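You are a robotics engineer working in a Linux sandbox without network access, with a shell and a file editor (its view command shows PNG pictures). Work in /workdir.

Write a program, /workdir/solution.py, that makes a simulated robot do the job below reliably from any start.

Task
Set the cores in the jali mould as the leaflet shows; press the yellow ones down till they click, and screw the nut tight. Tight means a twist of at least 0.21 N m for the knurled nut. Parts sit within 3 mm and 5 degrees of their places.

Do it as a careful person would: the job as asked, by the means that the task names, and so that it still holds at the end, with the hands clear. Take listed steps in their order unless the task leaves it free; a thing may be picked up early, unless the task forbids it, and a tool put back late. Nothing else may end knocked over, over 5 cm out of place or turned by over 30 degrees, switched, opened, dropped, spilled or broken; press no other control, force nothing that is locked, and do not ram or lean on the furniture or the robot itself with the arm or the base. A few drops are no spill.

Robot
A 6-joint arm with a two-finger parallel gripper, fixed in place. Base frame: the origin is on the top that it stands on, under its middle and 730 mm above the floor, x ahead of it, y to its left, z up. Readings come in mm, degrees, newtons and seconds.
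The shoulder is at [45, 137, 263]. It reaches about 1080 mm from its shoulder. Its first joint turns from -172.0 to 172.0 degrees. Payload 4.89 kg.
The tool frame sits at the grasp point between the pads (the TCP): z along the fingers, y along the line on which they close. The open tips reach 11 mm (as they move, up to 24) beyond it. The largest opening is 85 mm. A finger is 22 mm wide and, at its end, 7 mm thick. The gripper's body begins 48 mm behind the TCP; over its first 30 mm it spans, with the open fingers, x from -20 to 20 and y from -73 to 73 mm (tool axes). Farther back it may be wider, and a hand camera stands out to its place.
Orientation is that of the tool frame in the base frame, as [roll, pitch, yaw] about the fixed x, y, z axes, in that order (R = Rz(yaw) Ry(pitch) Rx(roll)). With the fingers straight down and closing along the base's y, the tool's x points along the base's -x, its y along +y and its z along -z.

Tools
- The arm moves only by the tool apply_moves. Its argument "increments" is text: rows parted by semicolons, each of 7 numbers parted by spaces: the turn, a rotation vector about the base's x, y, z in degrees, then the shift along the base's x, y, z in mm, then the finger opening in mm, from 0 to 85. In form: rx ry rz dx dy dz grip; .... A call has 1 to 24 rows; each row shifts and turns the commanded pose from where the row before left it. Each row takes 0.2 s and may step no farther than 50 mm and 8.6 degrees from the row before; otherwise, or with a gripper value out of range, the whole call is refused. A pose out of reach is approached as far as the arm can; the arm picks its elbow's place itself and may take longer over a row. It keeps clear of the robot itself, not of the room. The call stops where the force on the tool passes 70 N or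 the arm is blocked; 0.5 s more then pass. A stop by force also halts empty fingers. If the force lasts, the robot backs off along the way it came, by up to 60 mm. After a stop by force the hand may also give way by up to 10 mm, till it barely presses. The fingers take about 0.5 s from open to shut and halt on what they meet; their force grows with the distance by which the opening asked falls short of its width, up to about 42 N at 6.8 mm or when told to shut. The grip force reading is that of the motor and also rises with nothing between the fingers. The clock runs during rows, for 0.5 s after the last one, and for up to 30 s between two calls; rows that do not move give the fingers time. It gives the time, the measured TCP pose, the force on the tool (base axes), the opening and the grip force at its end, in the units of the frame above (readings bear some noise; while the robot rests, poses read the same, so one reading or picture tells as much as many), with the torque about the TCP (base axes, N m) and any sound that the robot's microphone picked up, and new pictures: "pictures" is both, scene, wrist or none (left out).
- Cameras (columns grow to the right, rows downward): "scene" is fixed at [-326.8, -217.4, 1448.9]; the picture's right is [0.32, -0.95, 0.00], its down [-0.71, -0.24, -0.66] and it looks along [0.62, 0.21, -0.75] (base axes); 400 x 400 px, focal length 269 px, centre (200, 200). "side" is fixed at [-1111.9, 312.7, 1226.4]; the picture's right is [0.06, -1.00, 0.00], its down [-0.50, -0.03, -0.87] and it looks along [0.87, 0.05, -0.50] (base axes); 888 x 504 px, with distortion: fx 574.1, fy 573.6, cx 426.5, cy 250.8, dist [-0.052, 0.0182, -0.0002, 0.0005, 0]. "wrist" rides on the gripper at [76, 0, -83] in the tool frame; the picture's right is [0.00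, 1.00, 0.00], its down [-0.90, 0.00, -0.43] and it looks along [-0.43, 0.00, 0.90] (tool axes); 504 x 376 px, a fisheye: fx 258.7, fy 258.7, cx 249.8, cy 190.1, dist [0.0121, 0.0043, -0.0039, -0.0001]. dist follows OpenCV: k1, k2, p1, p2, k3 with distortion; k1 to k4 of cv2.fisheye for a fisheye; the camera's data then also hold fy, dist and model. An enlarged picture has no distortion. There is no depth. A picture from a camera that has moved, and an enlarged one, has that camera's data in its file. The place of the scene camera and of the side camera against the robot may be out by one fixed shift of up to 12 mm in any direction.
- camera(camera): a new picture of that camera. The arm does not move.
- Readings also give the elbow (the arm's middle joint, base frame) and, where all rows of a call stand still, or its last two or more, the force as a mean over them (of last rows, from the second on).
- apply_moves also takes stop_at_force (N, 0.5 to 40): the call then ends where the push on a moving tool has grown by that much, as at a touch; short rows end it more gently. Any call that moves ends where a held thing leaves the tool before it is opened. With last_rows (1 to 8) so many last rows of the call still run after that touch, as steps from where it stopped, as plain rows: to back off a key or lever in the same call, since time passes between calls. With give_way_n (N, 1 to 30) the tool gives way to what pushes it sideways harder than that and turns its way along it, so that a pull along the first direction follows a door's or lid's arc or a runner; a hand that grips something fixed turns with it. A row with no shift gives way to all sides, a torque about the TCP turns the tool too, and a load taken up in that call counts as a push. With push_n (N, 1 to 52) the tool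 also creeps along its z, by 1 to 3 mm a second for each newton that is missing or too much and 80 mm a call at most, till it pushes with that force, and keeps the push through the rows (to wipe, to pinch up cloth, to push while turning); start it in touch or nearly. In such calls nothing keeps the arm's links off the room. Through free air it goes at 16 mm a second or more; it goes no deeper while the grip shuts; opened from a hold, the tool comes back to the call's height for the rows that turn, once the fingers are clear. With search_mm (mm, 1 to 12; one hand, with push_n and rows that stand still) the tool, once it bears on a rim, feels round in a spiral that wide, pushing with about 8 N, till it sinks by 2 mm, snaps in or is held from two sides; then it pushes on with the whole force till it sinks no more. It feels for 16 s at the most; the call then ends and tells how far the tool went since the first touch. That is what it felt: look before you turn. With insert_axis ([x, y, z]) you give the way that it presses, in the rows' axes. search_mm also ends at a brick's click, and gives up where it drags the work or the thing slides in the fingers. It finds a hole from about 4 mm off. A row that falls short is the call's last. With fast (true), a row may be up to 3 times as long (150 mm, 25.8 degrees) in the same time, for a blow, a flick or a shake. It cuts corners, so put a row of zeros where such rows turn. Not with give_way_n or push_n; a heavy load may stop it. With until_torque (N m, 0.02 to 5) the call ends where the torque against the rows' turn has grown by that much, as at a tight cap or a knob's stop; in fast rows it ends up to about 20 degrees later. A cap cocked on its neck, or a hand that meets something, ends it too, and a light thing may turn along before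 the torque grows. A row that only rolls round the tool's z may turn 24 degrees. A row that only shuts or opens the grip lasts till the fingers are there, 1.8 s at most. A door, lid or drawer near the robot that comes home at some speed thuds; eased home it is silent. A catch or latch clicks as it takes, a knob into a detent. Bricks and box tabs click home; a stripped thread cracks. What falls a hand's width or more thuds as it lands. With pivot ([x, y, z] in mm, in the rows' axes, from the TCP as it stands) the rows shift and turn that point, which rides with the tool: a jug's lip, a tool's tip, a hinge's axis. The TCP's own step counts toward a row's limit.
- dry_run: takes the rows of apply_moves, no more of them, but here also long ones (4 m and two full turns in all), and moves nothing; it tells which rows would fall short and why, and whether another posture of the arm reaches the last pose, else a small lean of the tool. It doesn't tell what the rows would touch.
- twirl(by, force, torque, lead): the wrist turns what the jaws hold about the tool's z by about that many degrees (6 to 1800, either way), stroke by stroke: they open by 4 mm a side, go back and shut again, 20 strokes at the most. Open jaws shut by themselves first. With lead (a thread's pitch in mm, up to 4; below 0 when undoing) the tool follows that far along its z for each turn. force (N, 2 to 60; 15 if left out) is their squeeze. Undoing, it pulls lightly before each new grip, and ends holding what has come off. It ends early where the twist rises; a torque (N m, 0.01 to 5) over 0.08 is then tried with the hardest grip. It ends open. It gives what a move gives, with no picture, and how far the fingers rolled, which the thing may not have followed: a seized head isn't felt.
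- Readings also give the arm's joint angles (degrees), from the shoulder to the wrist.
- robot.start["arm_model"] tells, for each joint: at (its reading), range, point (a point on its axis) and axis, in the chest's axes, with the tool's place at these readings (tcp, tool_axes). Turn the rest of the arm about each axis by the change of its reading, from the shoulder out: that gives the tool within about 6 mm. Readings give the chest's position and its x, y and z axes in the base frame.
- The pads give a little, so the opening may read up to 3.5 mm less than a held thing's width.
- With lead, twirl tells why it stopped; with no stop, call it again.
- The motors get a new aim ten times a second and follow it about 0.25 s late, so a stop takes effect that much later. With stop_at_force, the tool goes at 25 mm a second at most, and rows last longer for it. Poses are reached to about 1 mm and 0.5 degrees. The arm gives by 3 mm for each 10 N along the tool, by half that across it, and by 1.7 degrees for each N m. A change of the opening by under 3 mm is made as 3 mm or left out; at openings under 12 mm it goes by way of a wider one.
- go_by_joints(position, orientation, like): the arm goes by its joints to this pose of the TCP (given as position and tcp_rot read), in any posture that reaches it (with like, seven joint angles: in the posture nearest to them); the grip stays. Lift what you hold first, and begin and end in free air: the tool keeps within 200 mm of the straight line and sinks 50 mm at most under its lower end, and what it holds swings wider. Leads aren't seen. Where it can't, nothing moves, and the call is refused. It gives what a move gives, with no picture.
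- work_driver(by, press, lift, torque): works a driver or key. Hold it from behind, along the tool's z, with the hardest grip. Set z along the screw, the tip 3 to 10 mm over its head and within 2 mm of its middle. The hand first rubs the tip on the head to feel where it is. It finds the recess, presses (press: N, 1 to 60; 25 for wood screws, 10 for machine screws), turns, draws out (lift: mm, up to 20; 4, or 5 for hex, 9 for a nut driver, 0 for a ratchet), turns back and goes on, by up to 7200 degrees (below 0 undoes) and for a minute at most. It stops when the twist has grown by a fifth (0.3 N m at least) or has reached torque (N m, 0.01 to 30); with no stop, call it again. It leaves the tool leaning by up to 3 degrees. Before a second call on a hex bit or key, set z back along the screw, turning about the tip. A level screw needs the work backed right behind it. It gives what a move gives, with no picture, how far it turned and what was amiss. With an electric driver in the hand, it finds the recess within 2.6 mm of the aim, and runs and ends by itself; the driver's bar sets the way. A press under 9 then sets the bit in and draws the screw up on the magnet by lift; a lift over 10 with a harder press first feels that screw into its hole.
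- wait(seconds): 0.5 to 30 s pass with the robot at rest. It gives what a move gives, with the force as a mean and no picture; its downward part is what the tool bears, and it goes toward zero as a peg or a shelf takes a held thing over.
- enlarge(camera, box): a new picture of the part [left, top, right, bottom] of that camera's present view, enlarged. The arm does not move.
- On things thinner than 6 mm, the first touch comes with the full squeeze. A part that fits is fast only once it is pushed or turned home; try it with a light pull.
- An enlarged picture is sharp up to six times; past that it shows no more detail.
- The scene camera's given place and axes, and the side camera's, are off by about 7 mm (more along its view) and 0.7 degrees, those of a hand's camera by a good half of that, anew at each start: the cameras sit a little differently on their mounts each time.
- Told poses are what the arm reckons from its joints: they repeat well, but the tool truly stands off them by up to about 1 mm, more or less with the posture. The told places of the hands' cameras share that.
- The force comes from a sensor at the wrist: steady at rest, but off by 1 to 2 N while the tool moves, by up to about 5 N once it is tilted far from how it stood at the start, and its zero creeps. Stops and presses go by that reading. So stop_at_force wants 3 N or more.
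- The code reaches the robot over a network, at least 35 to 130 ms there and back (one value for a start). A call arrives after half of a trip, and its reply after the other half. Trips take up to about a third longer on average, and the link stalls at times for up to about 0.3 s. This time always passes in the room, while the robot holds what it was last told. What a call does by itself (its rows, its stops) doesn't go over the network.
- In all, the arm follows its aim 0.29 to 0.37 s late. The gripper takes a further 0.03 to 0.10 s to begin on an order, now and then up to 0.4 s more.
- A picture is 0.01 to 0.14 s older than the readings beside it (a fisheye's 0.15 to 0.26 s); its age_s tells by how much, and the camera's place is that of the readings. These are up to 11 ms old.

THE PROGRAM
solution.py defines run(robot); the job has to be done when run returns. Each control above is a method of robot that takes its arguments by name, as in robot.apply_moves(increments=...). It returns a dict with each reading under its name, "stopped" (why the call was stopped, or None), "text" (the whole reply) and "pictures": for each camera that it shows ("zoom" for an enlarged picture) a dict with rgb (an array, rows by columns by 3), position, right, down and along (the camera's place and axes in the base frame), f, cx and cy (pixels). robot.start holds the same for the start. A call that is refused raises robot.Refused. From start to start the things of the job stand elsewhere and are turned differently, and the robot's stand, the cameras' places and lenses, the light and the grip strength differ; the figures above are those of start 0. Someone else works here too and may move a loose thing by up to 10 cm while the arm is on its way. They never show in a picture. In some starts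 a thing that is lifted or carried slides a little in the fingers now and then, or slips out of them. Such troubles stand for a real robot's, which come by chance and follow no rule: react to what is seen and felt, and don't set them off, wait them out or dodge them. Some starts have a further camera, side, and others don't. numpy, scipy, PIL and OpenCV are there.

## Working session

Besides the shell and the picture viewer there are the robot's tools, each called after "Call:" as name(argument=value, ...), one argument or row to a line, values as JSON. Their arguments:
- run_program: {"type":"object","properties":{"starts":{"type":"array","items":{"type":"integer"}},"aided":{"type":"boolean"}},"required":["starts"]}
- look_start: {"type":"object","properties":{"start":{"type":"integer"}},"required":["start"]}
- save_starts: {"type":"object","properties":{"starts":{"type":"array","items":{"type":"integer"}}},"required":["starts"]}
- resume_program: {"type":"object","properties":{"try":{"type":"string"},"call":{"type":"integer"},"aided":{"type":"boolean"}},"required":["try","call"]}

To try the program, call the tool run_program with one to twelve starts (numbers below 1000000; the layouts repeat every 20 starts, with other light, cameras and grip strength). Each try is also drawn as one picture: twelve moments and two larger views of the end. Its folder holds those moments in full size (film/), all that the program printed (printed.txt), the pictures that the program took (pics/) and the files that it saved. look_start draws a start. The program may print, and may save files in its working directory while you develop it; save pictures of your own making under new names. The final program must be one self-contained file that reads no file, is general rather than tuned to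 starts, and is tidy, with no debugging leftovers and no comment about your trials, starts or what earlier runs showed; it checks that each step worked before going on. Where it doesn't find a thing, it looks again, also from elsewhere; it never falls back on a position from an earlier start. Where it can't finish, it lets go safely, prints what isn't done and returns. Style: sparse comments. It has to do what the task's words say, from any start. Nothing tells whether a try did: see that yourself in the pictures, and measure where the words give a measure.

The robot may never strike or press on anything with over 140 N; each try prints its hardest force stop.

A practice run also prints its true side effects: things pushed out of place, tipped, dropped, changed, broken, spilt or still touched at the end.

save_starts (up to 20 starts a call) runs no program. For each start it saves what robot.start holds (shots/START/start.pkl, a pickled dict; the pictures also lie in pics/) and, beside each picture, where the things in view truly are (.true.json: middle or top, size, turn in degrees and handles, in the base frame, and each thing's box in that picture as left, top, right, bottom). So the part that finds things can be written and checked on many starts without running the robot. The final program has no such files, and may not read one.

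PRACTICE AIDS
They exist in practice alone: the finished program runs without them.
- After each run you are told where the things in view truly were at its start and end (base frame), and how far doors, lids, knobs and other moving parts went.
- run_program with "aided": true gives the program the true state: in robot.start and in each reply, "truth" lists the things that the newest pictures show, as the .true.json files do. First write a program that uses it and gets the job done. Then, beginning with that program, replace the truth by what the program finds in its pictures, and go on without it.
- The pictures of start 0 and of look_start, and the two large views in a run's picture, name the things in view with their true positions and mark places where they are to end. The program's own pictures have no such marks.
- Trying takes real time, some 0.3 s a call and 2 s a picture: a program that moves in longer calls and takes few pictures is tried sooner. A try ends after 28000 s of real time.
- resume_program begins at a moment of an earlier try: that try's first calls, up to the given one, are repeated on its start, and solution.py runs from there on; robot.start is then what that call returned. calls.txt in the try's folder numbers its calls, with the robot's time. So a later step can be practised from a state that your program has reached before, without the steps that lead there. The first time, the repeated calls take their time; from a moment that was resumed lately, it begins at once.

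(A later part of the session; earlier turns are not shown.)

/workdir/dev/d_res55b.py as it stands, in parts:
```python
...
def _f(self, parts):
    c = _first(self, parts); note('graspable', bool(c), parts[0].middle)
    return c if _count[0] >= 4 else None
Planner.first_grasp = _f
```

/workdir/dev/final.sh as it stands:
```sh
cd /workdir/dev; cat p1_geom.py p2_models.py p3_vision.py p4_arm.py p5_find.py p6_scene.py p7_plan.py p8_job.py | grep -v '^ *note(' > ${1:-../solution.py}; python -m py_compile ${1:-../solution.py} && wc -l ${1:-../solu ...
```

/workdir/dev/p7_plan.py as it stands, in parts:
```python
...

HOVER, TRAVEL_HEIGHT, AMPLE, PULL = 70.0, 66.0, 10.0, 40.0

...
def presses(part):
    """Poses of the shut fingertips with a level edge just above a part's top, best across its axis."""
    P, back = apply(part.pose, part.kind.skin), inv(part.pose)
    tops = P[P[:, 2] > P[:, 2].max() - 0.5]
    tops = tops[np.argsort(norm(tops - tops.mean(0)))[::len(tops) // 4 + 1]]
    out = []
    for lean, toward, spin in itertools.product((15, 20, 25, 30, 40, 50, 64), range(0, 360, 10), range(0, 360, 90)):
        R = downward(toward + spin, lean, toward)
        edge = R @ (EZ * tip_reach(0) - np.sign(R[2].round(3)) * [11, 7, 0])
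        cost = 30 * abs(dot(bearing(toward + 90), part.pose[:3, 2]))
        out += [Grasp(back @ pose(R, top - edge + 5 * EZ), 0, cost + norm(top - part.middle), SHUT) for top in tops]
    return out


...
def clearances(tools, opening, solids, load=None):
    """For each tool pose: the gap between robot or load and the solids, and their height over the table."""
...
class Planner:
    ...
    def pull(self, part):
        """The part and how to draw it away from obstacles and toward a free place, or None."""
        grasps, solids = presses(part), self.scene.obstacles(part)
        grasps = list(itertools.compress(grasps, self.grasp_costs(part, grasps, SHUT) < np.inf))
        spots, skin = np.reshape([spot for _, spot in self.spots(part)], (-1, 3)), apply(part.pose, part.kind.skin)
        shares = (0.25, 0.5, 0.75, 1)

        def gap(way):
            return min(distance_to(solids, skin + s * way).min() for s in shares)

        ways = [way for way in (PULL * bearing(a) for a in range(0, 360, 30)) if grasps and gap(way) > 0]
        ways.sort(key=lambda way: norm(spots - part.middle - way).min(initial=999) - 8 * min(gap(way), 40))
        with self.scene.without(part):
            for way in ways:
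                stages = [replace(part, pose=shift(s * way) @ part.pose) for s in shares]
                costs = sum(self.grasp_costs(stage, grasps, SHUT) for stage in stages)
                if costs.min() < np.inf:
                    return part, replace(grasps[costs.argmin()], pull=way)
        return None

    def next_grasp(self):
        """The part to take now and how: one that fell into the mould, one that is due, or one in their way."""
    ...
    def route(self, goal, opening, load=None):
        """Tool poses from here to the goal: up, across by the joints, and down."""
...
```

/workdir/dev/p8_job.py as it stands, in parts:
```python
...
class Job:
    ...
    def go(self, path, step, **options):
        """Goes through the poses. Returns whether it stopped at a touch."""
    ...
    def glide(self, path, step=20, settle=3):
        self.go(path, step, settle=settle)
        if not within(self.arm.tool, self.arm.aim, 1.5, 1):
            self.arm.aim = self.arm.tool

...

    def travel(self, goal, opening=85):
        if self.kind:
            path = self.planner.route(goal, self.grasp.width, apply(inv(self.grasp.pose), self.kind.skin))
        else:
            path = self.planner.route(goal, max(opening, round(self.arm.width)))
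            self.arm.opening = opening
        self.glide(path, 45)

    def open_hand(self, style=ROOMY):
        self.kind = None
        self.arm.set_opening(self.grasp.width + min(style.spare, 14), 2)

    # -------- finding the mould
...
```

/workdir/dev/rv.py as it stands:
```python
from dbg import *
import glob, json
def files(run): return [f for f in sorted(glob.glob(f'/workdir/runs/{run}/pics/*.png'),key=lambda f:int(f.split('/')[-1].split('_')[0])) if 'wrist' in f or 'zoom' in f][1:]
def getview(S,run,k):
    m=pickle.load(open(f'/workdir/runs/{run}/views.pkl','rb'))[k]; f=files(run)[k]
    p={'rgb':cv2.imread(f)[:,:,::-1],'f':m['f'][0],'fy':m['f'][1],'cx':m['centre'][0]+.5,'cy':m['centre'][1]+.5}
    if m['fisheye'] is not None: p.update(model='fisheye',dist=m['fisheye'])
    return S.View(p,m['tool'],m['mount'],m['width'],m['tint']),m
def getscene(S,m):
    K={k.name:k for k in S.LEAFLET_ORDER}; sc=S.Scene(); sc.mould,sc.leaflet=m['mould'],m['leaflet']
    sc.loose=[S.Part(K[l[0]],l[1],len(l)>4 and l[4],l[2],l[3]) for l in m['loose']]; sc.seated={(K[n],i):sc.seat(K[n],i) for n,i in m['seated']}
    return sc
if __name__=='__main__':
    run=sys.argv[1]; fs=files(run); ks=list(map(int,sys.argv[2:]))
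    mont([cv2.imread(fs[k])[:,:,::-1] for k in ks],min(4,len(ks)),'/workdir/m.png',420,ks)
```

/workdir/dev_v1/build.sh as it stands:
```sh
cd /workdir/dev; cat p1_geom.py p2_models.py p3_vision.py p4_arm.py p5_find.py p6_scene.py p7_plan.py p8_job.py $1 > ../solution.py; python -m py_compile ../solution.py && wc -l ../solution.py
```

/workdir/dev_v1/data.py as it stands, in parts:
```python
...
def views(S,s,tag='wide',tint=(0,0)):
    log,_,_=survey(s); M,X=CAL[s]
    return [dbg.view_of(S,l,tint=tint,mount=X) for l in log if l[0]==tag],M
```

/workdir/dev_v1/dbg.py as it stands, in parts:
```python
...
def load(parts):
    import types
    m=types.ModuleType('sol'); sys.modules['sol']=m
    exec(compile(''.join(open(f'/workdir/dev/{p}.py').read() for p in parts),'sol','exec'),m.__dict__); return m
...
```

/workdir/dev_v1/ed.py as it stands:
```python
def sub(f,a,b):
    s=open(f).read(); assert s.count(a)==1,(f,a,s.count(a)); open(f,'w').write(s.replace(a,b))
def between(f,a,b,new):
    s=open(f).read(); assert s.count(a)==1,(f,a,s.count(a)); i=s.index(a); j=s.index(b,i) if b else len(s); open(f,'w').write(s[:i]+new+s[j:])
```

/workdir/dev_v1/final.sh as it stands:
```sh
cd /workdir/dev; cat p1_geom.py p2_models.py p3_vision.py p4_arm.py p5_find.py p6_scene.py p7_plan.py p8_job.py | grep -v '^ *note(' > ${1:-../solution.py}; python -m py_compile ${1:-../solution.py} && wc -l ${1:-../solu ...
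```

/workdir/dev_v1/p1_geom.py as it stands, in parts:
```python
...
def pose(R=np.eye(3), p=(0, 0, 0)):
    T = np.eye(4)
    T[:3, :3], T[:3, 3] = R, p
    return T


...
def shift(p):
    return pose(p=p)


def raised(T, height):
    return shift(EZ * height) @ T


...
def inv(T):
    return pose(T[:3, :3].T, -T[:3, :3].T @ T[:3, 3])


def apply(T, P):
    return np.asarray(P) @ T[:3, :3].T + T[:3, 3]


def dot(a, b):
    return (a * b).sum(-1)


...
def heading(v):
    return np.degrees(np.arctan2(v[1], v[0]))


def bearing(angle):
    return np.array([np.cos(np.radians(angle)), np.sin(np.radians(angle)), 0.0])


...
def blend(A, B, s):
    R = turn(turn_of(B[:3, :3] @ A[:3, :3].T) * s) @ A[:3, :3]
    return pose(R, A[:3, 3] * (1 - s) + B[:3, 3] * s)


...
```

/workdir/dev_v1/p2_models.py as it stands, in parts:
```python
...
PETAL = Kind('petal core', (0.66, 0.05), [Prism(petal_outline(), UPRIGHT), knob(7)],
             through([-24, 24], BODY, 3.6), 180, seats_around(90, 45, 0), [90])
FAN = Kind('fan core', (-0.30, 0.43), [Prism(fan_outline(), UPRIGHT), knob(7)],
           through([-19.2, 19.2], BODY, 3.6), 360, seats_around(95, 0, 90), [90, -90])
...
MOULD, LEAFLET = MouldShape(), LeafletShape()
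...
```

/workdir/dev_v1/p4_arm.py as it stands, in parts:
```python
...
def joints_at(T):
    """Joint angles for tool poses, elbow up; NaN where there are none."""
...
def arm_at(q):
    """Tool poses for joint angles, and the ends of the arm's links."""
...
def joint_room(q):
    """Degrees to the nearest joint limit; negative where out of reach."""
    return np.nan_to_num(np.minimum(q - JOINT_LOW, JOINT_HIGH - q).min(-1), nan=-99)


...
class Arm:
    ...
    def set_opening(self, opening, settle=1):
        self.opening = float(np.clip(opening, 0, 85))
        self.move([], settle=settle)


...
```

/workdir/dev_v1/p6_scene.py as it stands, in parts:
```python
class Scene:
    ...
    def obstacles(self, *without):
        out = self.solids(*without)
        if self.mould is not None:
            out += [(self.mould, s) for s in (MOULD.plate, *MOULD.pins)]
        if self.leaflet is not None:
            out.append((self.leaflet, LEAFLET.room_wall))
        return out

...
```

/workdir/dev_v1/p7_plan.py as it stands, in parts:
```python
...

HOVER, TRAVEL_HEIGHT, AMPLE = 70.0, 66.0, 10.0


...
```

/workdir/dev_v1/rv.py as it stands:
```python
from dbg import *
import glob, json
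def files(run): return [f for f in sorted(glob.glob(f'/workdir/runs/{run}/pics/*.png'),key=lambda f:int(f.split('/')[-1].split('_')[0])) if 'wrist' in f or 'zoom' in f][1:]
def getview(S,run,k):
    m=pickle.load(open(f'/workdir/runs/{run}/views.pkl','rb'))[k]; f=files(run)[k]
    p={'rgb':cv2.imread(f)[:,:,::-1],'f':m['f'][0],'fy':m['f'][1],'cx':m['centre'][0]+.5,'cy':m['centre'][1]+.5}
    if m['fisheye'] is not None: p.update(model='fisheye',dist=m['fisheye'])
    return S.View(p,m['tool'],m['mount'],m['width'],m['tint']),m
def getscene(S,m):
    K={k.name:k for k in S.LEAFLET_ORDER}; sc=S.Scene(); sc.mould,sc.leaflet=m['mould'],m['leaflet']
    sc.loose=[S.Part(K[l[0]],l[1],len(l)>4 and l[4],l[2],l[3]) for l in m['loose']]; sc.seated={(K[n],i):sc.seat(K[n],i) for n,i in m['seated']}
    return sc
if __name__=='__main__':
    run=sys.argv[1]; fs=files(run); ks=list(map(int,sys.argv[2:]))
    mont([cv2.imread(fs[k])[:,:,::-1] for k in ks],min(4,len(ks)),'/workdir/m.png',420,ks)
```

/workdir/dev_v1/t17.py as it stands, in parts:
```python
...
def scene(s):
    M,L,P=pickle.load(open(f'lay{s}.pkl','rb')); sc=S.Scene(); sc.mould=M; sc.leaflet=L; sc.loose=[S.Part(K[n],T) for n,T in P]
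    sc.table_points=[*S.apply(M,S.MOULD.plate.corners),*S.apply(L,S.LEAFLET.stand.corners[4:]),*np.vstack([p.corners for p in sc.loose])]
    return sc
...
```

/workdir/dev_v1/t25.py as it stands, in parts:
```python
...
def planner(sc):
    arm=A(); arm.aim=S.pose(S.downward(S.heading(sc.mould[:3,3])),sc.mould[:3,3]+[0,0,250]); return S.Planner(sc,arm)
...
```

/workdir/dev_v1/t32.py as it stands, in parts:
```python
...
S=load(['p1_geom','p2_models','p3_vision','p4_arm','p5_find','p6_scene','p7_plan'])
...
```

```bash
cd /workdir/runs/032_start55 && cat notes.txt | cut -c1-170 | sed 's/  */ /g'
```

```text
 532.2 v1 graspable False [ 763.24 -657.13 12. ]
 532.2 v1 graspable False [ 763.24 -657.13 12. ]
 541.5 v3 examined yellow core [ 763.24 -657.13 12. ] ([ 763.24 -657.13 12. ] 0.85) 0 0 False
 541.5 v3 PULL [ 763.24 -657.13 12. ] [0.2 0.98 0. ] [34.64 20. 0. ] [ 0. 0.91 -0.42 -0. -0.42 -0.91]
 549.8 v3 pressing [-0.1 -0.32 3.46] [-0.19 0.27 -7.12]
 552.7 v3 drawn [ 0.1 -0.1 -1.6] [34.81 19.57 -9.42]
 563.3 v6 study [ 763.24 -657.13 30. ] 150 2
 563.3 v6 studied [('yellow core', array([ 776.6, -662.8, 12.9]), array([0.16, 0.99, 0.01]), 0.91)]
 563.3 v6 graspable True [ 776.58 -662.79 12.87]
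 568.8 v8 there 0.97 (1.00 1.00) 1.77
 568.8 v8 examined yellow core [ 776.58 -662.79 12.87] ([ 777.09 -662.76 12. ] 0.97) 0 0 False
 568.8 v8 PULL [ 777.09 -662.76 12. ] [0.16 0.99 0. ] [34.64 20. 0. ] [ 0.98 -0.18 0. -0.14 -0.76 -0.63]
 577.1 v8 pressing [-0.94 -0.95 2.47] [ 0.23 0.4 -5.65]
 580.1 v8 drawn [-0.7 -0.8 -1.8] [34.43 20.2 -8.15]
 599.6 v13 study [ 780.36 -637.37 30. ] 95 4
 599.6 v13 studied [('yellow core', array([ 787.9, -667. , 11.7]), array([-0.02, 1. , -0.01]), 0.9)]
 599.6 v13 graspable True [ 787.91 -667. 11.75]
 606.8 v15 there 0.97 (1.00 1.00) 0.69
 606.8 v15 examined yellow core [ 787.91 -667. 11.75] ([ 788.12 -667.32 12. ] 0.99) 0 0 False
 606.8 v15 PULL [ 788.12 -667.32 12. ] [-0.02 1. 0. ] [ 0. 40. 0.] [-0. 0.77 -0.64 0. -0.64 -0.77]
 615.5 v15 pressing [-0.87 0.15 2.86] [ 0.11 0.1 -7.43]
 618.2 v15 drawn [-0.7 -0.8 -1.3] [-0.19 40. -9.83]
 623.5 v16 graspable True [ 787.9 -669.27 12. ]
 623.5 v16 TROUBLE Trouble('no clear way for the arm') [ 710.3 -598.1 245.3] 85.30
 627.7 v16 graspable True [ 787.9 -669.27 12. ]
 627.7 v16 TROUBLE Trouble('no clear way for the arm') [ 710.3 -598.1 245.3] 85.30
 631.5 v16 graspable True [ 787.9 -669.27 12. ]
 631.5 v16 TROUBLE Trouble('no clear way for the arm') [ 710.3 -598.1 245.3] 85.30
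 635.4 v16 graspable True [ 787.9 -669.27 12. ]
 640.2 v18 examined yellow core [ 788.29 -669.94 12. ] ([ 788.3 -669.62 12. ] 0.96) 0 0 False
 640.2 v18 PULL [ 788.3 -669.62 12. ] [-0.01 1. 0. ] [ 0. 40. 0.] [-0.01 0.91 -0.42 0. -0.42 -0.91]
 649.0 v18 pressing [0.2 0.94 2.17] [ 0.19 0.13 -7.11]
 651.7 v18 drawn [ 0.1 -0.4 -1.2] [-0.61 40.03 -9.11]
 656.6 v19 graspable True [ 787.93 -671.68 12. ]
 656.6 v19 TROUBLE Trouble('no clear way for the arm') [ 710.3 -600.4 245.5] 85.30
 660.3 v19 graspable True [ 787.93 -671.68 12. ]
 660.3 v19 TROUBLE Trouble('no clear way for the arm') [ 710.3 -600.4 245.4] 85.30
 663.4 v19 graspable True [ 787.93 -671.68 12. ]
 663.4 v19 TROUBLE Trouble('no clear way for the arm') [ 710.3 -600.4 245.4] 85.30
 666.5 v19 graspable True [ 787.93 -671.68 12. ]
 666.5 v19 TROUBLE Trouble('no clear way for the arm') [ 710.3 -600.4 245.5] 85.30
 669.6 v19 graspable False [ 787.93 -671.68 12. ]
 669.6 v19 TROUBLE Trouble('no clear way for the arm') [ 710.3 -600.4 245.4] 85.30
 674.6 v19 graspable False [ 787.93 -671.68 12. ]
 680.1 v21 examined yellow core [ 788.43 -671.96 12. ] ([ 788.57 -671.6 12. ] 1.00) 0 0 False
 680.1 v21 PULL [ 788.57 -671.6 12. ] [0.01 1. 0. ] [ 0. 40. 0.] [-0. 0.87 -0.5 0. -0.5 -0.87]
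 688.8 v21 pressing [-0.64 0.61 2.83] [ 0.17 0.34 -7.27]
 691.5 v21 drawn [ 0.4 0. -1.4] [-0.13 40.14 -9.67]
 696.4 v22 graspable False [ 788.02 -672.23 12. ]
 702.7 v24 examined yellow core [ 788.56 -671.98 12. ] ([ 788.7 -671.63 12. ] 0.98) 0 0 False
 702.7 v24 PULL [ 788.7 -671.63 12. ] [0.02 1. 0. ] [ 0. 40. 0.] [-0. 0.87 -0.5 0. -0.5 -0.87]
 711.6 v24 pressing [-0.39 0.57 2.46] [ 0.08 0.35 -7.37]
 714.3 v24 drawn [-0.1 -0.3 -0.3] [-0.12 39.65 -9.37]
 719.2 v25 graspable True [ 791.8 -674.99 12. ]
 719.2 v25 TROUBLE Trouble('no clear way for the arm') [ 711.1 -602.4 245.4] 84.80
 724.1 v25 graspable True [ 791.8 -674.99 12. ]
 724.1 v25 TROUBLE Trouble('no clear way for the arm') [ 711.1 -602.4 245.4] 84.80
 728.6 v25 graspable True [ 791.8 -674.99 12. ]
 728.6 v25 TROUBLE Trouble('no clear way for the arm') [ 711.1 -602.4 245.4] 84.80
 733.2 v25 graspable True [ 791.8 -674.99 12. ]
 733.2 v25 TROUBLE Trouble('no clear way for the arm') [ 711.1 -602.4 245.3] 84.80
 737.7 v25 graspable False [ 791.8 -674.99 12. ]
 743.2 v27 examined yellow core [ 792.41 -674.66 12. ] ([ 792.41 -674.28 12. ] 1.00) 0 0 False
 743.2 v27 PULL [ 792.41 -674.28 12. ] [0.03 1. 0. ] [ 0. 40. 0.] [ 0.01 0.87 -0.5 -0. -0.5 -0.87]
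 752.0 v27 pressing [-0.43 1.01 2.8 ] [ 0.02 0.09 -7.27]
 754.7 v27 drawn [-0.1 0.2 -1.1] [-0.18 39.39 -9.47]
 759.6 v28 graspable False [ 792.46 -675.53 12. ]
 765.6 v30 examined yellow core [ 792.86 -675.64 12. ] ([ 792.95 -675.36 12. ] 1.00) 0 0 False
 765.6 v30 PULL [ 792.95 -675.36 12. ] [0.01 1. 0. ] [ 0. 40. 0.] [ 0. 0.87 -0.5 -0. -0.5 -0.87]
 774.3 v30 pressing [-0.42 1.06 2.86] [ 0.28 -0.1 -7.37]
 777.0 v30 drawn [-0.6 0. -0.4] [-0.12 40. -9.67]
 781.9 v31 graspable False [ 792.24 -676.7 12. ]
 787.8 v33 examined yellow core [ 792.81 -676.57 12. ] ([ 792.79 -676.53 12. ] 0.97) 0 0 False
 787.8 v33 PULL [ 792.79 -676.53 12. ] [-0.01 1. 0. ] [ 0. 40. 0.] [-0.01 0.87 -0.5 0. -0.5 -0.87]
 796.7 v33 pressing [-0.81 1.25 3.05] [-0.07 0.59 -7.47]
 799.4 v33 drawn [ 0.3 -0.6 -1.5] [-0.57 39.99 -9.27]
 804.5 v34 graspable True [ 795.77 -678.71 12. ]
 804.5 v34 TROUBLE Trouble('no clear way for the arm') [ 715.1 -607.3 245.1] 85.30
 809.5 v34 graspable True [ 795.77 -678.71 12. ]
 809.5 v34 TROUBLE Trouble('no clear way for the arm') [ 715.1 -607.2 245.1] 85.30
 814.1 v34 graspable True [ 795.77 -678.71 12. ]
 814.1 v34 TROUBLE Trouble('no clear way for the arm') [ 715.1 -607.2 245.1] 85.30
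 818.7 v34 graspable True [ 795.77 -678.71 12. ]
 818.7 v34 TROUBLE Trouble('no clear way for the arm') [ 715.1 -607.2 245.1] 85.30
 823.3 v34 graspable False [ 795.77 -678.71 12. ]
 828.9 v36 examined yellow core [ 796.36 -678.42 12. ] ([ 796.42 -678.35 12. ] 0.99) 0 0 False
 828.9 v36 PULL [ 796.42 -678.35 12. ] [-0.03 1. 0. ] [ 0. 40. 0.] [-0.01 0.77 -0.64 0. -0.64 -0.77]
 837.8 v36 pressing [-0.89 0.94 2.49] [ 0.03 -0.13 -7.57]
 840.5 v36 drawn [-0.5 -0.7 -0.7] [ 0.33 39.87 -9.97]
 845.8 v37 graspable False [ 797.33 -679.3 12. ]
 854.8 v39 examined yellow core [ 798.94 -678.44 12. ] ([ 798.84 -678.36 12. ] 0.96) 0 0 False
 854.8 v39 PULL [ 798.84 -678.36 12. ] [-0.02 1. 0. ] [ 0. 40. 0.] [ 0. -0.77 0.64 0. -0.64 -0.77]
 863.6 v39 pressing [-1.03 0.4 2.33] [ 0.47 0.18 -7.37]
 866.4 v39 drawn [-0.1 0.1 -1.4] [ -0.13 40.28 -10.37]
 874.0 v40 graspable False [ 796.27 -679.16 12. ]
 883.2 v42 examined yellow core [ 797.69 -678.3 12. ] ([ 797.58 -678.33 12. ] 0.95) 0 0 False
 883.2 v42 PULL [ 797.58 -678.33 12. ] [-0.01 1. 0. ] [ 0. 40. 0.] [ 0.01 -0.77 0.64 0.01 -0.64 -0.77]
 892.3 v42 pressing [-1.14 0.36 1.84] [ 0.49 0.15 -7.47]
 895.0 v42 drawn [ 0.1 0. -2.1] [ -0.41 40.65 -10.07]
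 902.6 v43 graspable False [ 796.42 -681.77 12. ]
 908.6 v45 examined yellow core [ 797.18 -682.22 12. ] ([ 797.23 -682.08 12. ] 0.99) 0 0 False
 908.6 v45 PULL [ 797.23 -682.08 12. ] [-0. 1. 0.] [ 0. 40. 0.] [-0.02 0.77 -0.64 0.02 -0.64 -0.77]
 917.8 v45 pressing [-1.19 0.88 2.9 ] [ 0.19 0.26 -7.35]
 920.5 v45 drawn [-0.5 -0.4 -1.9] [-0.01 39.96 -9.75]
 925.8 v46 graspable True [ 802.81 -683.42 12. ]
 933.5 v48 examined yellow core [ 804.33 -683.29 12. ] ([ 804.1 -683.07 12. ] 0.98) 24 7 True
 938.9 v49 there 0.99 (1.00 0.97) 0.30
 940.4 v49 gripped 23.50 24 [-0.38 -0.26 -0.12] [-0.75 -0.84 -1.6 ]
 940.4 v50 shut 1.00 [-0.09 -0.39 0. ] [-0. -0.72 -0. ]
```

```bash
cd /workdir/dev && cat > t43.py <<'E'
from t32 import *
import itertools
vs=pickle.load(open('/workdir/runs/032_start55/views.pkl','rb'))
def why(pl,goal,opening):
    start, solids = pl.arm.aim, pl.scene.obstacles()
    for level, pull in itertools.product((0, 150, 180, 220, 280, 360, 450), (0, 0.8, -0.8)):
        A, B = (S.shift((S.EZ - pull * S.bearing(S.heading(T[:3, 3] - S.SHOULDER))) * max(0, level - T[2, 3])) @ T for T in (start, goal))
        joints = S.joints_at(np.array([A, B]))
        if np.isnan(joints).any(): print(level,pull,'nan'); continue
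        across = S.arm_at(np.linspace(*joints, 61))[0]
        path = np.array([*(S.blend(start, A, s) for s in np.linspace(0, 1, 20)), *across, *(S.blend(B, goal, s) for s in np.linspace(0, 1, 20))])
        (gap, low), room = S.clearances(path, opening, solids), S.joint_room(S.joints_at(path))
        print(level,pull,'gap',gap.min().round(1),gap.argmin(),'ends',gap[[0,-1]].round(1),'room',room.min().round(1),room.argmin())
for k in (18,24):
    m=vs[k]; sc=getscene(S,vs[k+1]); sc.table_points=[*S.apply(sc.mould,S.MOULD.plate.corners),*(p.middle for p in sc.loose)]
    arm=A(); arm.aim=m['tool']; pl=S.Planner(sc,arm)
    q,g=pl.next_grasp(); G=S.raised(q.pose@g.pose,70)
    print(q.middle,g.width,g.style,g.makeshift,G[:3].round(2),S.joints_at(G),S.joints_at(arm.aim))
    if k==18: why(pl,G,85)
    for o in (85,g.opening):
        try: pl.route(G,o); print(o,'ok')
        except S.Trouble as e: print(o,e)
E
python t43.py
```

```text
[ 787.93 -671.68   12.  ] 14 Style(spare=7, gap=0.3, lean=66, run_in=0.0) False [[   0.18   -0.97   -0.19  792.36]
 [  -0.71    0.01   -0.71 -627.83]
 [   0.68    0.26   -0.68   97.  ]] [ -38.97   82.28   22.13  127.86  131.89 -143.76] [-52.21  48.71  56.71 125.16  87.17 -21.57]
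0 0 gap -2.6 65 ends [10.   7.1] room 10.1 80
0 0.8 gap -2.6 65 ends [10.   7.1] room 10.1 80
0 -0.8 gap -2.6 65 ends [10.   7.1] room 10.1 80
150 0 gap 7.1 91 ends [10.   7.1] room 10.1 100
150 0.8 gap 2.0 97 ends [10.   7.1] room 10.1 100
150 -0.8 nan
180 0 gap 7.1 94 ends [10.   7.1] room 10.1 80
180 0.8 gap 2.0 98 ends [10.   7.1] room 10.1 100
180 -0.8 nan
220 0 gap 7.1 96 ends [10.   7.1] room 7.6 80
220 0.8 gap 3.2 99 ends [10.   7.1] room 10.1 100
220 -0.8 nan
280 0 gap 7.1 98 ends [10.   7.1] room -1.2 80
280 0.8 gap 2.3 99 ends [10.   7.1] room 10.1 100
280 -0.8 nan
360 0 nan
360 0.8 gap 3.0 99 ends [10.   7.1] room 10.1 100
360 -0.8 nan
450 0 nan
450 0.8 gap 2.7 99 ends [10.   7.1] room 10.1 100
450 -0.8 nan
85 no clear way for the arm
21 ok
[ 791.8  -674.99   12.  ] 14 Style(spare=7, gap=0.3, lean=66, run_in=0.0) False [[  -0.02   -1.     -0.02  792.92]
 [  -0.71    0.03   -0.71 -631.12]
 [   0.71   -0.     -0.71   97.53]] [ -40.83   76.     36.61  144.99  123.14 -139.23] [-52.27  48.94  56.39 125.25  87.08 -21.58]
85 no clear way for the arm
21 ok
```

```bash
cd /workdir/dev && PYTHONPATH=. python - <<'E'
from ed import *
f='p8_job.py'
between(f,'    def travel(self, goal, opening=85):','    def open_hand(self','''    def travel(self, goal, opening=85):
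        """Goes to a pose by a clear way. Empty fingers narrow before it and widen after it."""
        arm, route = self.arm, self.planner.route
        if self.kind:
            return self.glide(route(goal, self.grasp.width, apply(inv(self.grasp.pose), self.kind.skin)), 45)
        if opening < arm.opening:
            arm.set_opening(opening)
        self.go(route(goal, round(arm.opening)), 45)
        arm.opening = opening
        self.glide([])

''')
f='p7_plan.py'
sub(f,'''        ways = [way for way in (PULL * bearing(a) for a in range(0, 360, 30)) if grasps and gap(way) > 0]
''','''        # A round part does not slide under the fingertips, but it rolls.
        slides = part.kind in (PETAL, FAN) or abs(part.pose[2, 2]) > 0.5
        angles = range(0, 360, 30) if slides else (70, 90, 110, -70, -90, -110)
        ways = [PULL * bearing(heading(part.pose[:3, 2]) + a) for a in angles]
        ways = [way for way in ways if grasps and gap(way) > 0]
''')
E
sed -i 's/_count\[0\] >= 4/_count[0] >= 3/' d_res55b.py; sh build.sh "d_log.py d_res55b.py"
```

```text
2183 ../solution.py
```

Call:
resume_program(
  try="027_start55",
  call=248,
  aided=true,
)

```text
start 55: the program ran to its end; ended at 1215 s after 413 calls; force stops 0; side effects: none; picture: runs/033_start55/film.png
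truly, at the start (base frame, mm): petal core middle [938.0, -176.0, 29.0], turned -15.0 degrees; petal core middle [933.0, -352.0, 29.0], turned -29.0 degrees; petal core middle [649.0, -110.0, 29.0], turned -161.0 degrees; petal core middle [745.0, -464.0, 29.0], turned 5.0 degrees; fan core middle [101.0, -342.0, 29.0], turned 162.0 degrees; fan core middle [441.0, -128.0, 29.0], turned -77.0 degrees; fan core middle [305.0, -257.0, 29.0], turned 133.0 degrees; fan core middle [100.0, -459.0, 29.0], turned -88.0 degrees; centre core middle [265.0, -391.0, 26.0], turned -108.0 degrees; small round core middle [692.0, -285.0, 12.0], turned -179.0 degrees; small round core middle [772.0, -403.0, 12.0], turned -11.0 degrees; small round core middle [744.0, -207.0, 12.0], turned 127.0 degrees; small round core middle [789.0, -560.0, 12.0], turned 53.0 degrees; knurled nut middle [470.0, -520.0, 8.0], turned -90.0 degrees; leaflet middle [524.0, -662.0, 133.0], turned -179.0 degrees; jali mould middle [500.0, -340.0, 37.0], turned -180.0 degrees
truly, at the end (base frame, mm): petal core middle [938.0, -176.0, 29.0], turned -15.0 degrees; petal core middle [933.0, -352.0, 29.0], turned -29.0 degrees; petal core middle [649.0, -110.0, 29.0], turned -161.0 degrees; petal core middle [745.0, -464.0, 29.0], turned 5.0 degrees; fan core middle [101.0, -342.0, 29.0], turned 162.0 degrees; fan core middle [441.0, -128.0, 29.0], turned -77.0 degrees; fan core middle [305.0, -257.0, 29.0], turned 133.0 degrees; fan core middle [100.0, -459.0, 29.0], turned -88.0 degrees; centre core middle [499.0, -339.0, 30.0], turned -63.0 degrees; small round core middle [761.0, -729.0, 12.0], turned 62.0 degrees; leaflet middle [524.0, -662.0, 133.0], turned -179.0 degrees
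Not done: seat 1 x yellow core, seat 4 x petal core, seat 4 x fan core, inspect the mould. Last trouble: no yellow core can be taken
seated 5 t 1214.7 cpu 128 troubles 29
```

```bash
cd /workdir/runs/033_start55 && cat notes.txt | cut -c1-170 | sed 's/  */ /g' | head -48
```

```text
 532.9 v1 graspable False [ 763.27 -657.43 12. ]
 532.9 v1 graspable False [ 763.27 -657.43 12. ]
 543.2 v3 examined yellow core [ 763.27 -657.43 12. ] ([ 763.27 -657.43 12. ] 0.85) 0 0 False
 543.2 v3 PULL [ 763.27 -657.43 12. ] [0.2 0.98 0. ] [39.56 5.9 0. ] [ 0. 0.87 -0.5 -0. -0.5 -0.87]
 551.9 v3 pressing [-0.43 -0.05 2.68] [ 0.16 -0.08 -7.29]
 554.8 v3 drawn [ 1.1 -0.7 0.8] [39.56 6.22 -8.89]
 567.6 v6 study [ 763.27 -657.43 30. ] 150 2
 567.6 v6 studied [('yellow core', array([ 784.8, -661.5, 11.3]), array([ 0.05, 1. , -0.03]), 0.91)]
 567.6 v6 graspable True [ 784.81 -661.55 11.32]
 567.6 v6 TROUBLE Trouble('no yellow core can be taken') [ 756.7 -490. 237.2] 85.30
 576.5 v7 graspable True [ 784.32 -661.49 12. ]
 583.0 v9 examined yellow core [ 785.05 -661.7 12. ] ([ 785.18 -661.68 12. ] 1.00) 0 0 False
 583.0 v9 PULL [ 785.18 -661.68 12. ] [0.04 1. 0. ] [38.28 11.61 0. ] [-0.01 0.77 -0.64 0.01 -0.64 -0.77]
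 591.9 v9 pressing [-0.78 -0.24 2.31] [ 0.06 0.51 -7.37]
 594.8 v9 drawn [ 0. -0.2 -1.8] [ 37.96 11.71 -10.37]
 622.7 v14 study [ 785.18 -661.68 30. ] 150 4
 622.7 v14 studied [('yellow core', array([ 766.5, -734.3, 9.6]), array([-0.88, 0.47, -0.02]), 0.6)]
 622.7 v14 graspable False [ 766.49 -734.33 9.64]
 622.7 v14 TROUBLE Trouble('no yellow core can be taken') [ 694.1 -521. 237. ] 85.30
 650.9 v19 study [ 766.49 -734.33 30. ] 150 4
 650.9 v19 studied [('yellow core', array([ 766.1, -732.4, 10.8]), array([-0.89, 0.46, -0.04]), 0.67)]
 650.9 v19 graspable False [ 766.07 -732.44 10.81]
 650.9 v19 TROUBLE Trouble('no yellow core can be taken') [ 823.8 -540.6 203.9] 85.30
 683.4 v24 study [ 766.07 -732.44 30. ] 150 4
 683.4 v24 studied [('yellow core', array([ 765.9, -732.2, 11.4]), array([-0.88, 0.47, -0.02]), 0.66)]
 683.4 v24 graspable False [ 765.85 -732.19 11.38]
 683.4 v24 TROUBLE Trouble('no yellow core can be taken') [ 716.2 -572.2 236. ] 85.30
 700.4 v27 study [ 765.85 -732.19 30. ] 150 2
 700.4 v27 studied [('yellow core', array([ 765.9, -732.3, 11.5]), array([-0.85, 0.53, 0.08]), 0.68)]
 700.4 v27 graspable False [ 765.91 -732.26 11.46]
 700.4 v27 TROUBLE Trouble('no yellow core can be taken') [ 745.7 -627.9 273.9] 85.30
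 716.2 v30 study [ 765.91 -732.26 30. ] 150 2
 716.2 v30 studied [('yellow core', array([ 765.9, -733.3, 9.6]), array([-0.88, 0.48, -0.03]), 0.66)]
 716.2 v30 graspable False [ 765.9 -733.32 9.65]
 716.2 v30 TROUBLE Trouble('no yellow core can be taken') [ 802.7 -567.9 236.3] 85.30
 731.9 v33 study [ 765.9 -733.32 30. ] 150 2
 731.9 v33 studied [('yellow core', array([ 765.9, -732.4, 11.6]), array([-0.85, 0.52, 0.05]), 0.72)]
 731.9 v33 graspable False [ 765.89 -732.43 11.56]
 731.9 v33 TROUBLE Trouble('no yellow core can be taken') [ 771.1 -565.7 237.2] 85.30
 747.7 v36 study [ 765.89 -732.43 30. ] 150 2
 747.7 v36 studied [('yellow core', array([ 766.1, -732.8, 10.3]), array([-0.88, 0.47, -0.03]), 0.63)]
 747.7 v36 graspable False [ 766.1 -732.82 10.35]
 747.7 v36 TROUBLE Trouble('no yellow core can be taken') [ 765. -618.4 270.7] 85.30
 776.5 v41 study [ 766.1 -732.82 30. ] 150 4
 776.5 v41 studied [('yellow core', array([ 766. , -732.2, 11. ]), array([-0.88, 0.48, -0.02]), 0.73)]
 776.5 v41 graspable False [ 766.02 -732.25 11.04]
 776.5 v41 TROUBLE Trouble('no yellow core can be taken') [ 823.3 -539.7 204. ] 85.30
 809.3 v46 study [ 766.02 -732.25 30. ] 150 4
```

```bash
cd /workdir/dev && PYTHONPATH=. python - <<'E'
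from ed import *
f='p7_plan.py'
sub(f,'''        angles = range(0, 360, 30) if slides else (70, 90, 110, -70, -90, -110)
        ways = [PULL * bearing(heading(part.pose[:3, 2]) + a) for a in angles]
''','''        length, angles = (SLIDE, range(0, 360, 30)) if slides else (ROLL, (90, -90))
        ways = [length * bearing(heading(part.pose[:3, 2]) + a) for a in angles]
''')
sub(f,'HOVER, TRAVEL_HEIGHT, AMPLE, PULL = 70.0, 66.0, 10.0, 40.0','HOVER, TRAVEL_HEIGHT, AMPLE = 70.0, 66.0, 10.0\nSLIDE, ROLL = 40.0, 22.0')
sub(f,'cost = 30 * abs(dot(bearing(toward + 90), part.pose[:3, 2]))','cost = 60 * abs(dot(bearing(toward + 90), part.pose[:3, 2]))')
E
sh build.sh "d_log.py d_res55b.py"
```

```text
2184 ../solution.py
```

Call:
resume_program(
  try="027_start55",
  call=248,
  aided=true,
)

```text
start 55: the program ran to its end; ended at 759 s after 121 calls; force stops 0; side effects: none; picture: runs/034_start55/film.png
truly, at the start (base frame, mm): petal core middle [938.0, -176.0, 29.0], turned -15.0 degrees; petal core middle [933.0, -352.0, 29.0], turned -29.0 degrees; petal core middle [649.0, -110.0, 29.0], turned -161.0 degrees; petal core middle [745.0, -464.0, 29.0], turned 5.0 degrees; fan core middle [101.0, -342.0, 29.0], turned 162.0 degrees; fan core middle [441.0, -128.0, 29.0], turned -77.0 degrees; fan core middle [305.0, -257.0, 29.0], turned 133.0 degrees; fan core middle [100.0, -459.0, 29.0], turned -88.0 degrees; centre core middle [265.0, -391.0, 26.0], turned -108.0 degrees; small round core middle [692.0, -285.0, 12.0], turned -179.0 degrees; small round core middle [772.0, -403.0, 12.0], turned -11.0 degrees; small round core middle [744.0, -207.0, 12.0], turned 127.0 degrees; small round core middle [789.0, -560.0, 12.0],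 turned 53.0 degrees; knurled nut middle [470.0, -520.0, 8.0], turned -90.0 degrees; leaflet middle [524.0, -662.0, 133.0], turned -179.0 degrees; jali mould middle [500.0, -340.0, 37.0], turned -180.0 degrees
truly, at the end (base frame, mm): petal core middle [938.0, -176.0, 29.0], turned -15.0 degrees; petal core middle [933.0, -352.0, 29.0], turned -29.0 degrees; petal core middle [649.0, -110.0, 29.0], turned -161.0 degrees; petal core middle [745.0, -464.0, 29.0], turned 5.0 degrees; fan core middle [101.0, -342.0, 29.0], turned 162.0 degrees; fan core middle [441.0, -128.0, 29.0], turned -77.0 degrees; fan core middle [305.0, -257.0, 29.0], turned 133.0 degrees; fan core middle [100.0, -459.0, 29.0], turned -88.0 degrees; centre core middle [499.0, -339.0, 30.0], turned -63.0 degrees; small round core middle [500.0, -392.0, 33.0], turned -130.0 degrees; small round core middle [500.0, -286.0, 33.0], turned -119.0 degrees; small round core middle [447.0, -339.0, 33.0], turned -124.0 degrees; knurled nut middle [500.0, -339.0, 64.0], turned -94.0 degrees; jali mould middle [500.0, -339.0, 37.0], turned 180.0 degrees; leaflet middle [525.0, -663.0, 133.0], turned -179.0 degrees
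seated 6 t 758.9 cpu 25 troubles 0
```

```bash
cd /workdir/runs/034_start55 && cat notes.txt | cut -c1-170 | sed 's/  */ /g' | head -40
```

```text
 532.9 v1 graspable False [ 762.95 -657.22 12. ]
 532.9 v1 graspable False [ 762.95 -657.22 12. ]
 566.5 v7 study [ 762.95 -657.22 30. ] 95 4
 566.5 v7 studied [('yellow core', array([ 763.5, -657.4, 11. ]), array([ 0.2 , 0.98, -0.01]), 0.91)]
 566.5 v7 examined yellow core [ 762.95 -657.22 12. ] None 0 0 False
 566.5 v7 graspable False [ 763.47 -657.42 11.03]
 566.5 v7 graspable False [ 763.47 -657.42 11.03]
 580.2 v9 there 0.77 (0.45 0.72) 0.48
 580.2 v9 examined yellow core [ 763.47 -657.42 11.03] ([ 763.47 -657.42 11.03] 0.91) 0 0 False
 580.2 v9 PULL [ 763.47 -657.42 11.03] [ 0.2 0.98 -0.01] [21.56 -4.36 0. ] [ 0.13 0.75 -0.64 -0.11 -0.63 -0.77]
 589.1 v9 pressing [-0.06 -1.04 2.13] [-0.03 -0.06 -7.08]
 591.0 v9 drawn [-0.6 -0.1 1.9] [21.27 -4.26 -7.28]
 613.2 v14 study [ 763.47 -657.42 30. ] 150 4
 613.2 v14 studied [('yellow core', array([ 775.1, -659.4, 11.9]), array([ 0.2 , 0.98, -0. ]), 0.86)]
 613.2 v14 graspable True [ 775.05 -659.42 11.94]
 613.2 v14 graspable True [ 775.05 -659.42 11.94]
 625.7 v16 examined yellow core [ 775.05 -659.42 11.94] ([ 775.05 -659.42 11.94] 0.86) 0 0 False
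 625.7 v16 PULL [ 775.05 -659.42 11.94] [ 0.2 0.98 -0. ] [21.56 -4.4 0. ] [-0.98 0.17 -0. -0.13 -0.75 -0.64]
 634.3 v16 pressing [-0.7 -0.56 1.97] [ 0.26 0.21 -5.92]
 636.2 v16 drawn [-0.3 -1.2 1.6] [21.66 -4.09 -6.82]
 644.7 v17 graspable True [ 785.31 -661.6 12. ]
 653.3 v19 examined yellow core [ 785.31 -661.6 12. ] ([ 785.31 -661.6 12. ] 0.97) 0 0 False
 653.3 v19 PULL [ 785.31 -661.6 12. ] [0.21 0.98 0. ] [21.5 -4.67 0. ] [-1. 0. -0. -0. -0.64 -0.77]
 661.5 v19 pressing [-0.29 0.31 2.28] [ 0.2 0.27 -6.62]
 663.4 v19 drawn [-0.3 0.4 1.5] [21.7 -4.33 -6.62]
 671.5 v20 graspable True [ 795.67 -664.56 12. ]
 679.0 v22 examined yellow core [ 797.04 -664.9 12. ] ([ 797.02 -664.35 12. ] 0.92) 14 16 False
 684.5 v23 there 0.97 (1.00 0.99) 0.17
 686.0 v23 gripped 13.50 14 [-0.44 0.14 0.77] [-0.99 0.77 -1.59]
 686.0 v24 shut 0.98 [ 0.31 -0.18 0. ] [-0. -0.03 0. ]
 693.8 v25 grip yellow core 0.99 False [ 0. -0.07 0.04] [ 0.48 -0. 0. ]
 701.8 v26 stood -0.28 [3.14 2.53 0.18]
 705.2 v26 graspable True [ 720.1 -360.05 23.2 ]
 708.8 v28 examined yellow core [ 720.61 -360.49 23.2 ] ([ 720.34 -360.41 23.2 ] 0.99) 14 16 False
 714.6 v29 there 1.00 (1.00 1.00) 0.41
 716.1 v29 gripped 13.50 14 [-0.24 0.31 0.12] [ 1.24 0.2 -0.22]
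 716.1 v30 shut 0.98 [ 0.37 -0.09 0. ] [0. 0. 0.]
 722.0 v31 grip yellow core 0.99 False [-0. -0.03 0.22] [-0.22 -0.06 -0. ]
 722.0 v32 mouldcheck 0.96 1176.03 (0.60 0.00)
 726.6 v33 grip yellow core 0.95 False [ 0. -0.03 0.1 ] [ 0.03 0.01 -0. ]
```

```bash
cd /workdir/dev && cat > t44.py <<'E'
from t32 import *
for run in ('034_start55','031_start55'):
    vs=pickle.load(open(f'/workdir/runs/{run}/views.pkl','rb'))
    L=vs[0]['leaflet']; print(L[:3,3],S.heading(L[:3,0]), S.apply(L,[0,97,0]))
    so=[(L,S.LEAFLET.stand)]
    for k,m in enumerate(vs[:25]):
        T=m['tool']; w=round(m['width'])
        g=[S.clearances(S.raised(T,-d)[None],w,so)[0][0].round(1) for d in ((0,35,70,78) if w<5 else (0,))]
        if min(g)<10: print(k,m['t'],T[:3,3].round(),w,g)
E
python t44.py; python rv.py 034_start55 8 15 18 22
```

```text
[ 519.98 -565.78    0.  ] -179.64255037852675 [ 520.59 -662.78    0.  ]
6 566.5 [ 762. -630.  166.] 85 [np.float64(9.8)]
14 625.7 [ 778. -635.  123.] 0 [np.float64(10.0), np.float64(10.0), np.float64(7.2), np.float64(3.5)]
15 625.7 [ 778. -635.  123.] 0 [np.float64(10.0), np.float64(10.0), np.float64(7.2), np.float64(3.5)]
17 653.3 [ 788. -638.  124.] 0 [np.float64(10.0), np.float64(10.0), np.float64(1.9), np.float64(1.9)]
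18 653.3 [ 788. -638.  124.] 0 [np.float64(10.0), np.float64(10.0), np.float64(1.9), np.float64(1.9)]
[ 519.98 -565.78    0.  ] -179.64255037852675 [ 520.59 -662.78    0.  ]
1 541.9 [ 764. -648.  123.] 0 [np.float64(10.0), np.float64(5.4), np.float64(4.8), np.float64(0.8)]
2 541.9 [ 764. -648.  123.] 0 [np.float64(10.0), np.float64(5.4), np.float64(4.8), np.float64(0.8)]
6 575.8 [ 786. -671.  124.] 0 [np.float64(7.9), np.float64(7.9), np.float64(1.6), np.float64(-2.4)]
7 575.8 [ 786. -671.  124.] 0 [np.float64(7.9), np.float64(7.9), np.float64(1.6), np.float64(-2.4)]
8 580.5 [ 784. -652.  125.] 0 [np.float64(10.0), np.float64(9.4), np.float64(1.7), np.float64(-2.3)]
9 580.5 [ 784. -652.  125.] 0 [np.float64(10.0), np.float64(9.4), np.float64(1.7), np.float64(-2.3)]
15 635.1 [ 786. -646.  122.] 0 [np.float64(10.0), np.float64(7.9), np.float64(0.2), np.float64(-1.4)]
16 635.1 [ 786. -646.  122.] 0 [np.float64(10.0), np.float64(7.9), np.float64(0.2), np.float64(-1.4)]
21 668.4 [ 784. -661.  124.] 0 [np.float64(7.1), np.float64(5.1), np.float64(0.3), np.float64(-3.7)]
22 668.4 [ 784. -661.  124.] 0 [np.float64(7.1), np.float64(5.2), np.float64(0.3), np.float64(-3.7)]
```

View /workdir/m.png

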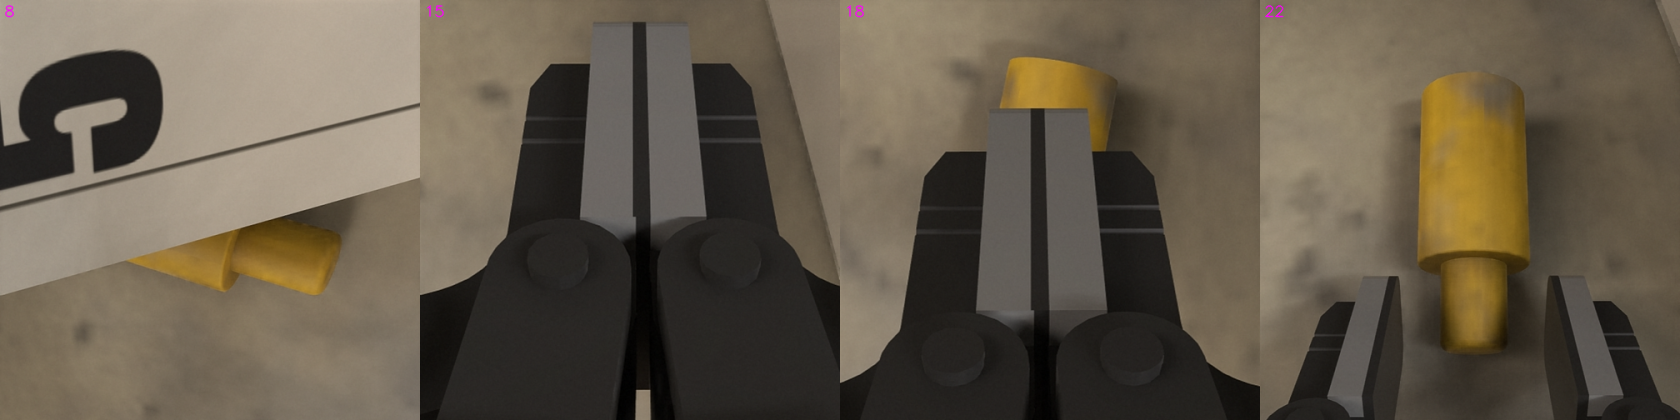

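```bash
cd /workdir/dev && sh final.sh /tmp/final.py; python lint.py /tmp/final.py; sh build.sh d_log.py
```

```text
2096 /tmp/final.py
unused def run
2157 ../solution.py
```

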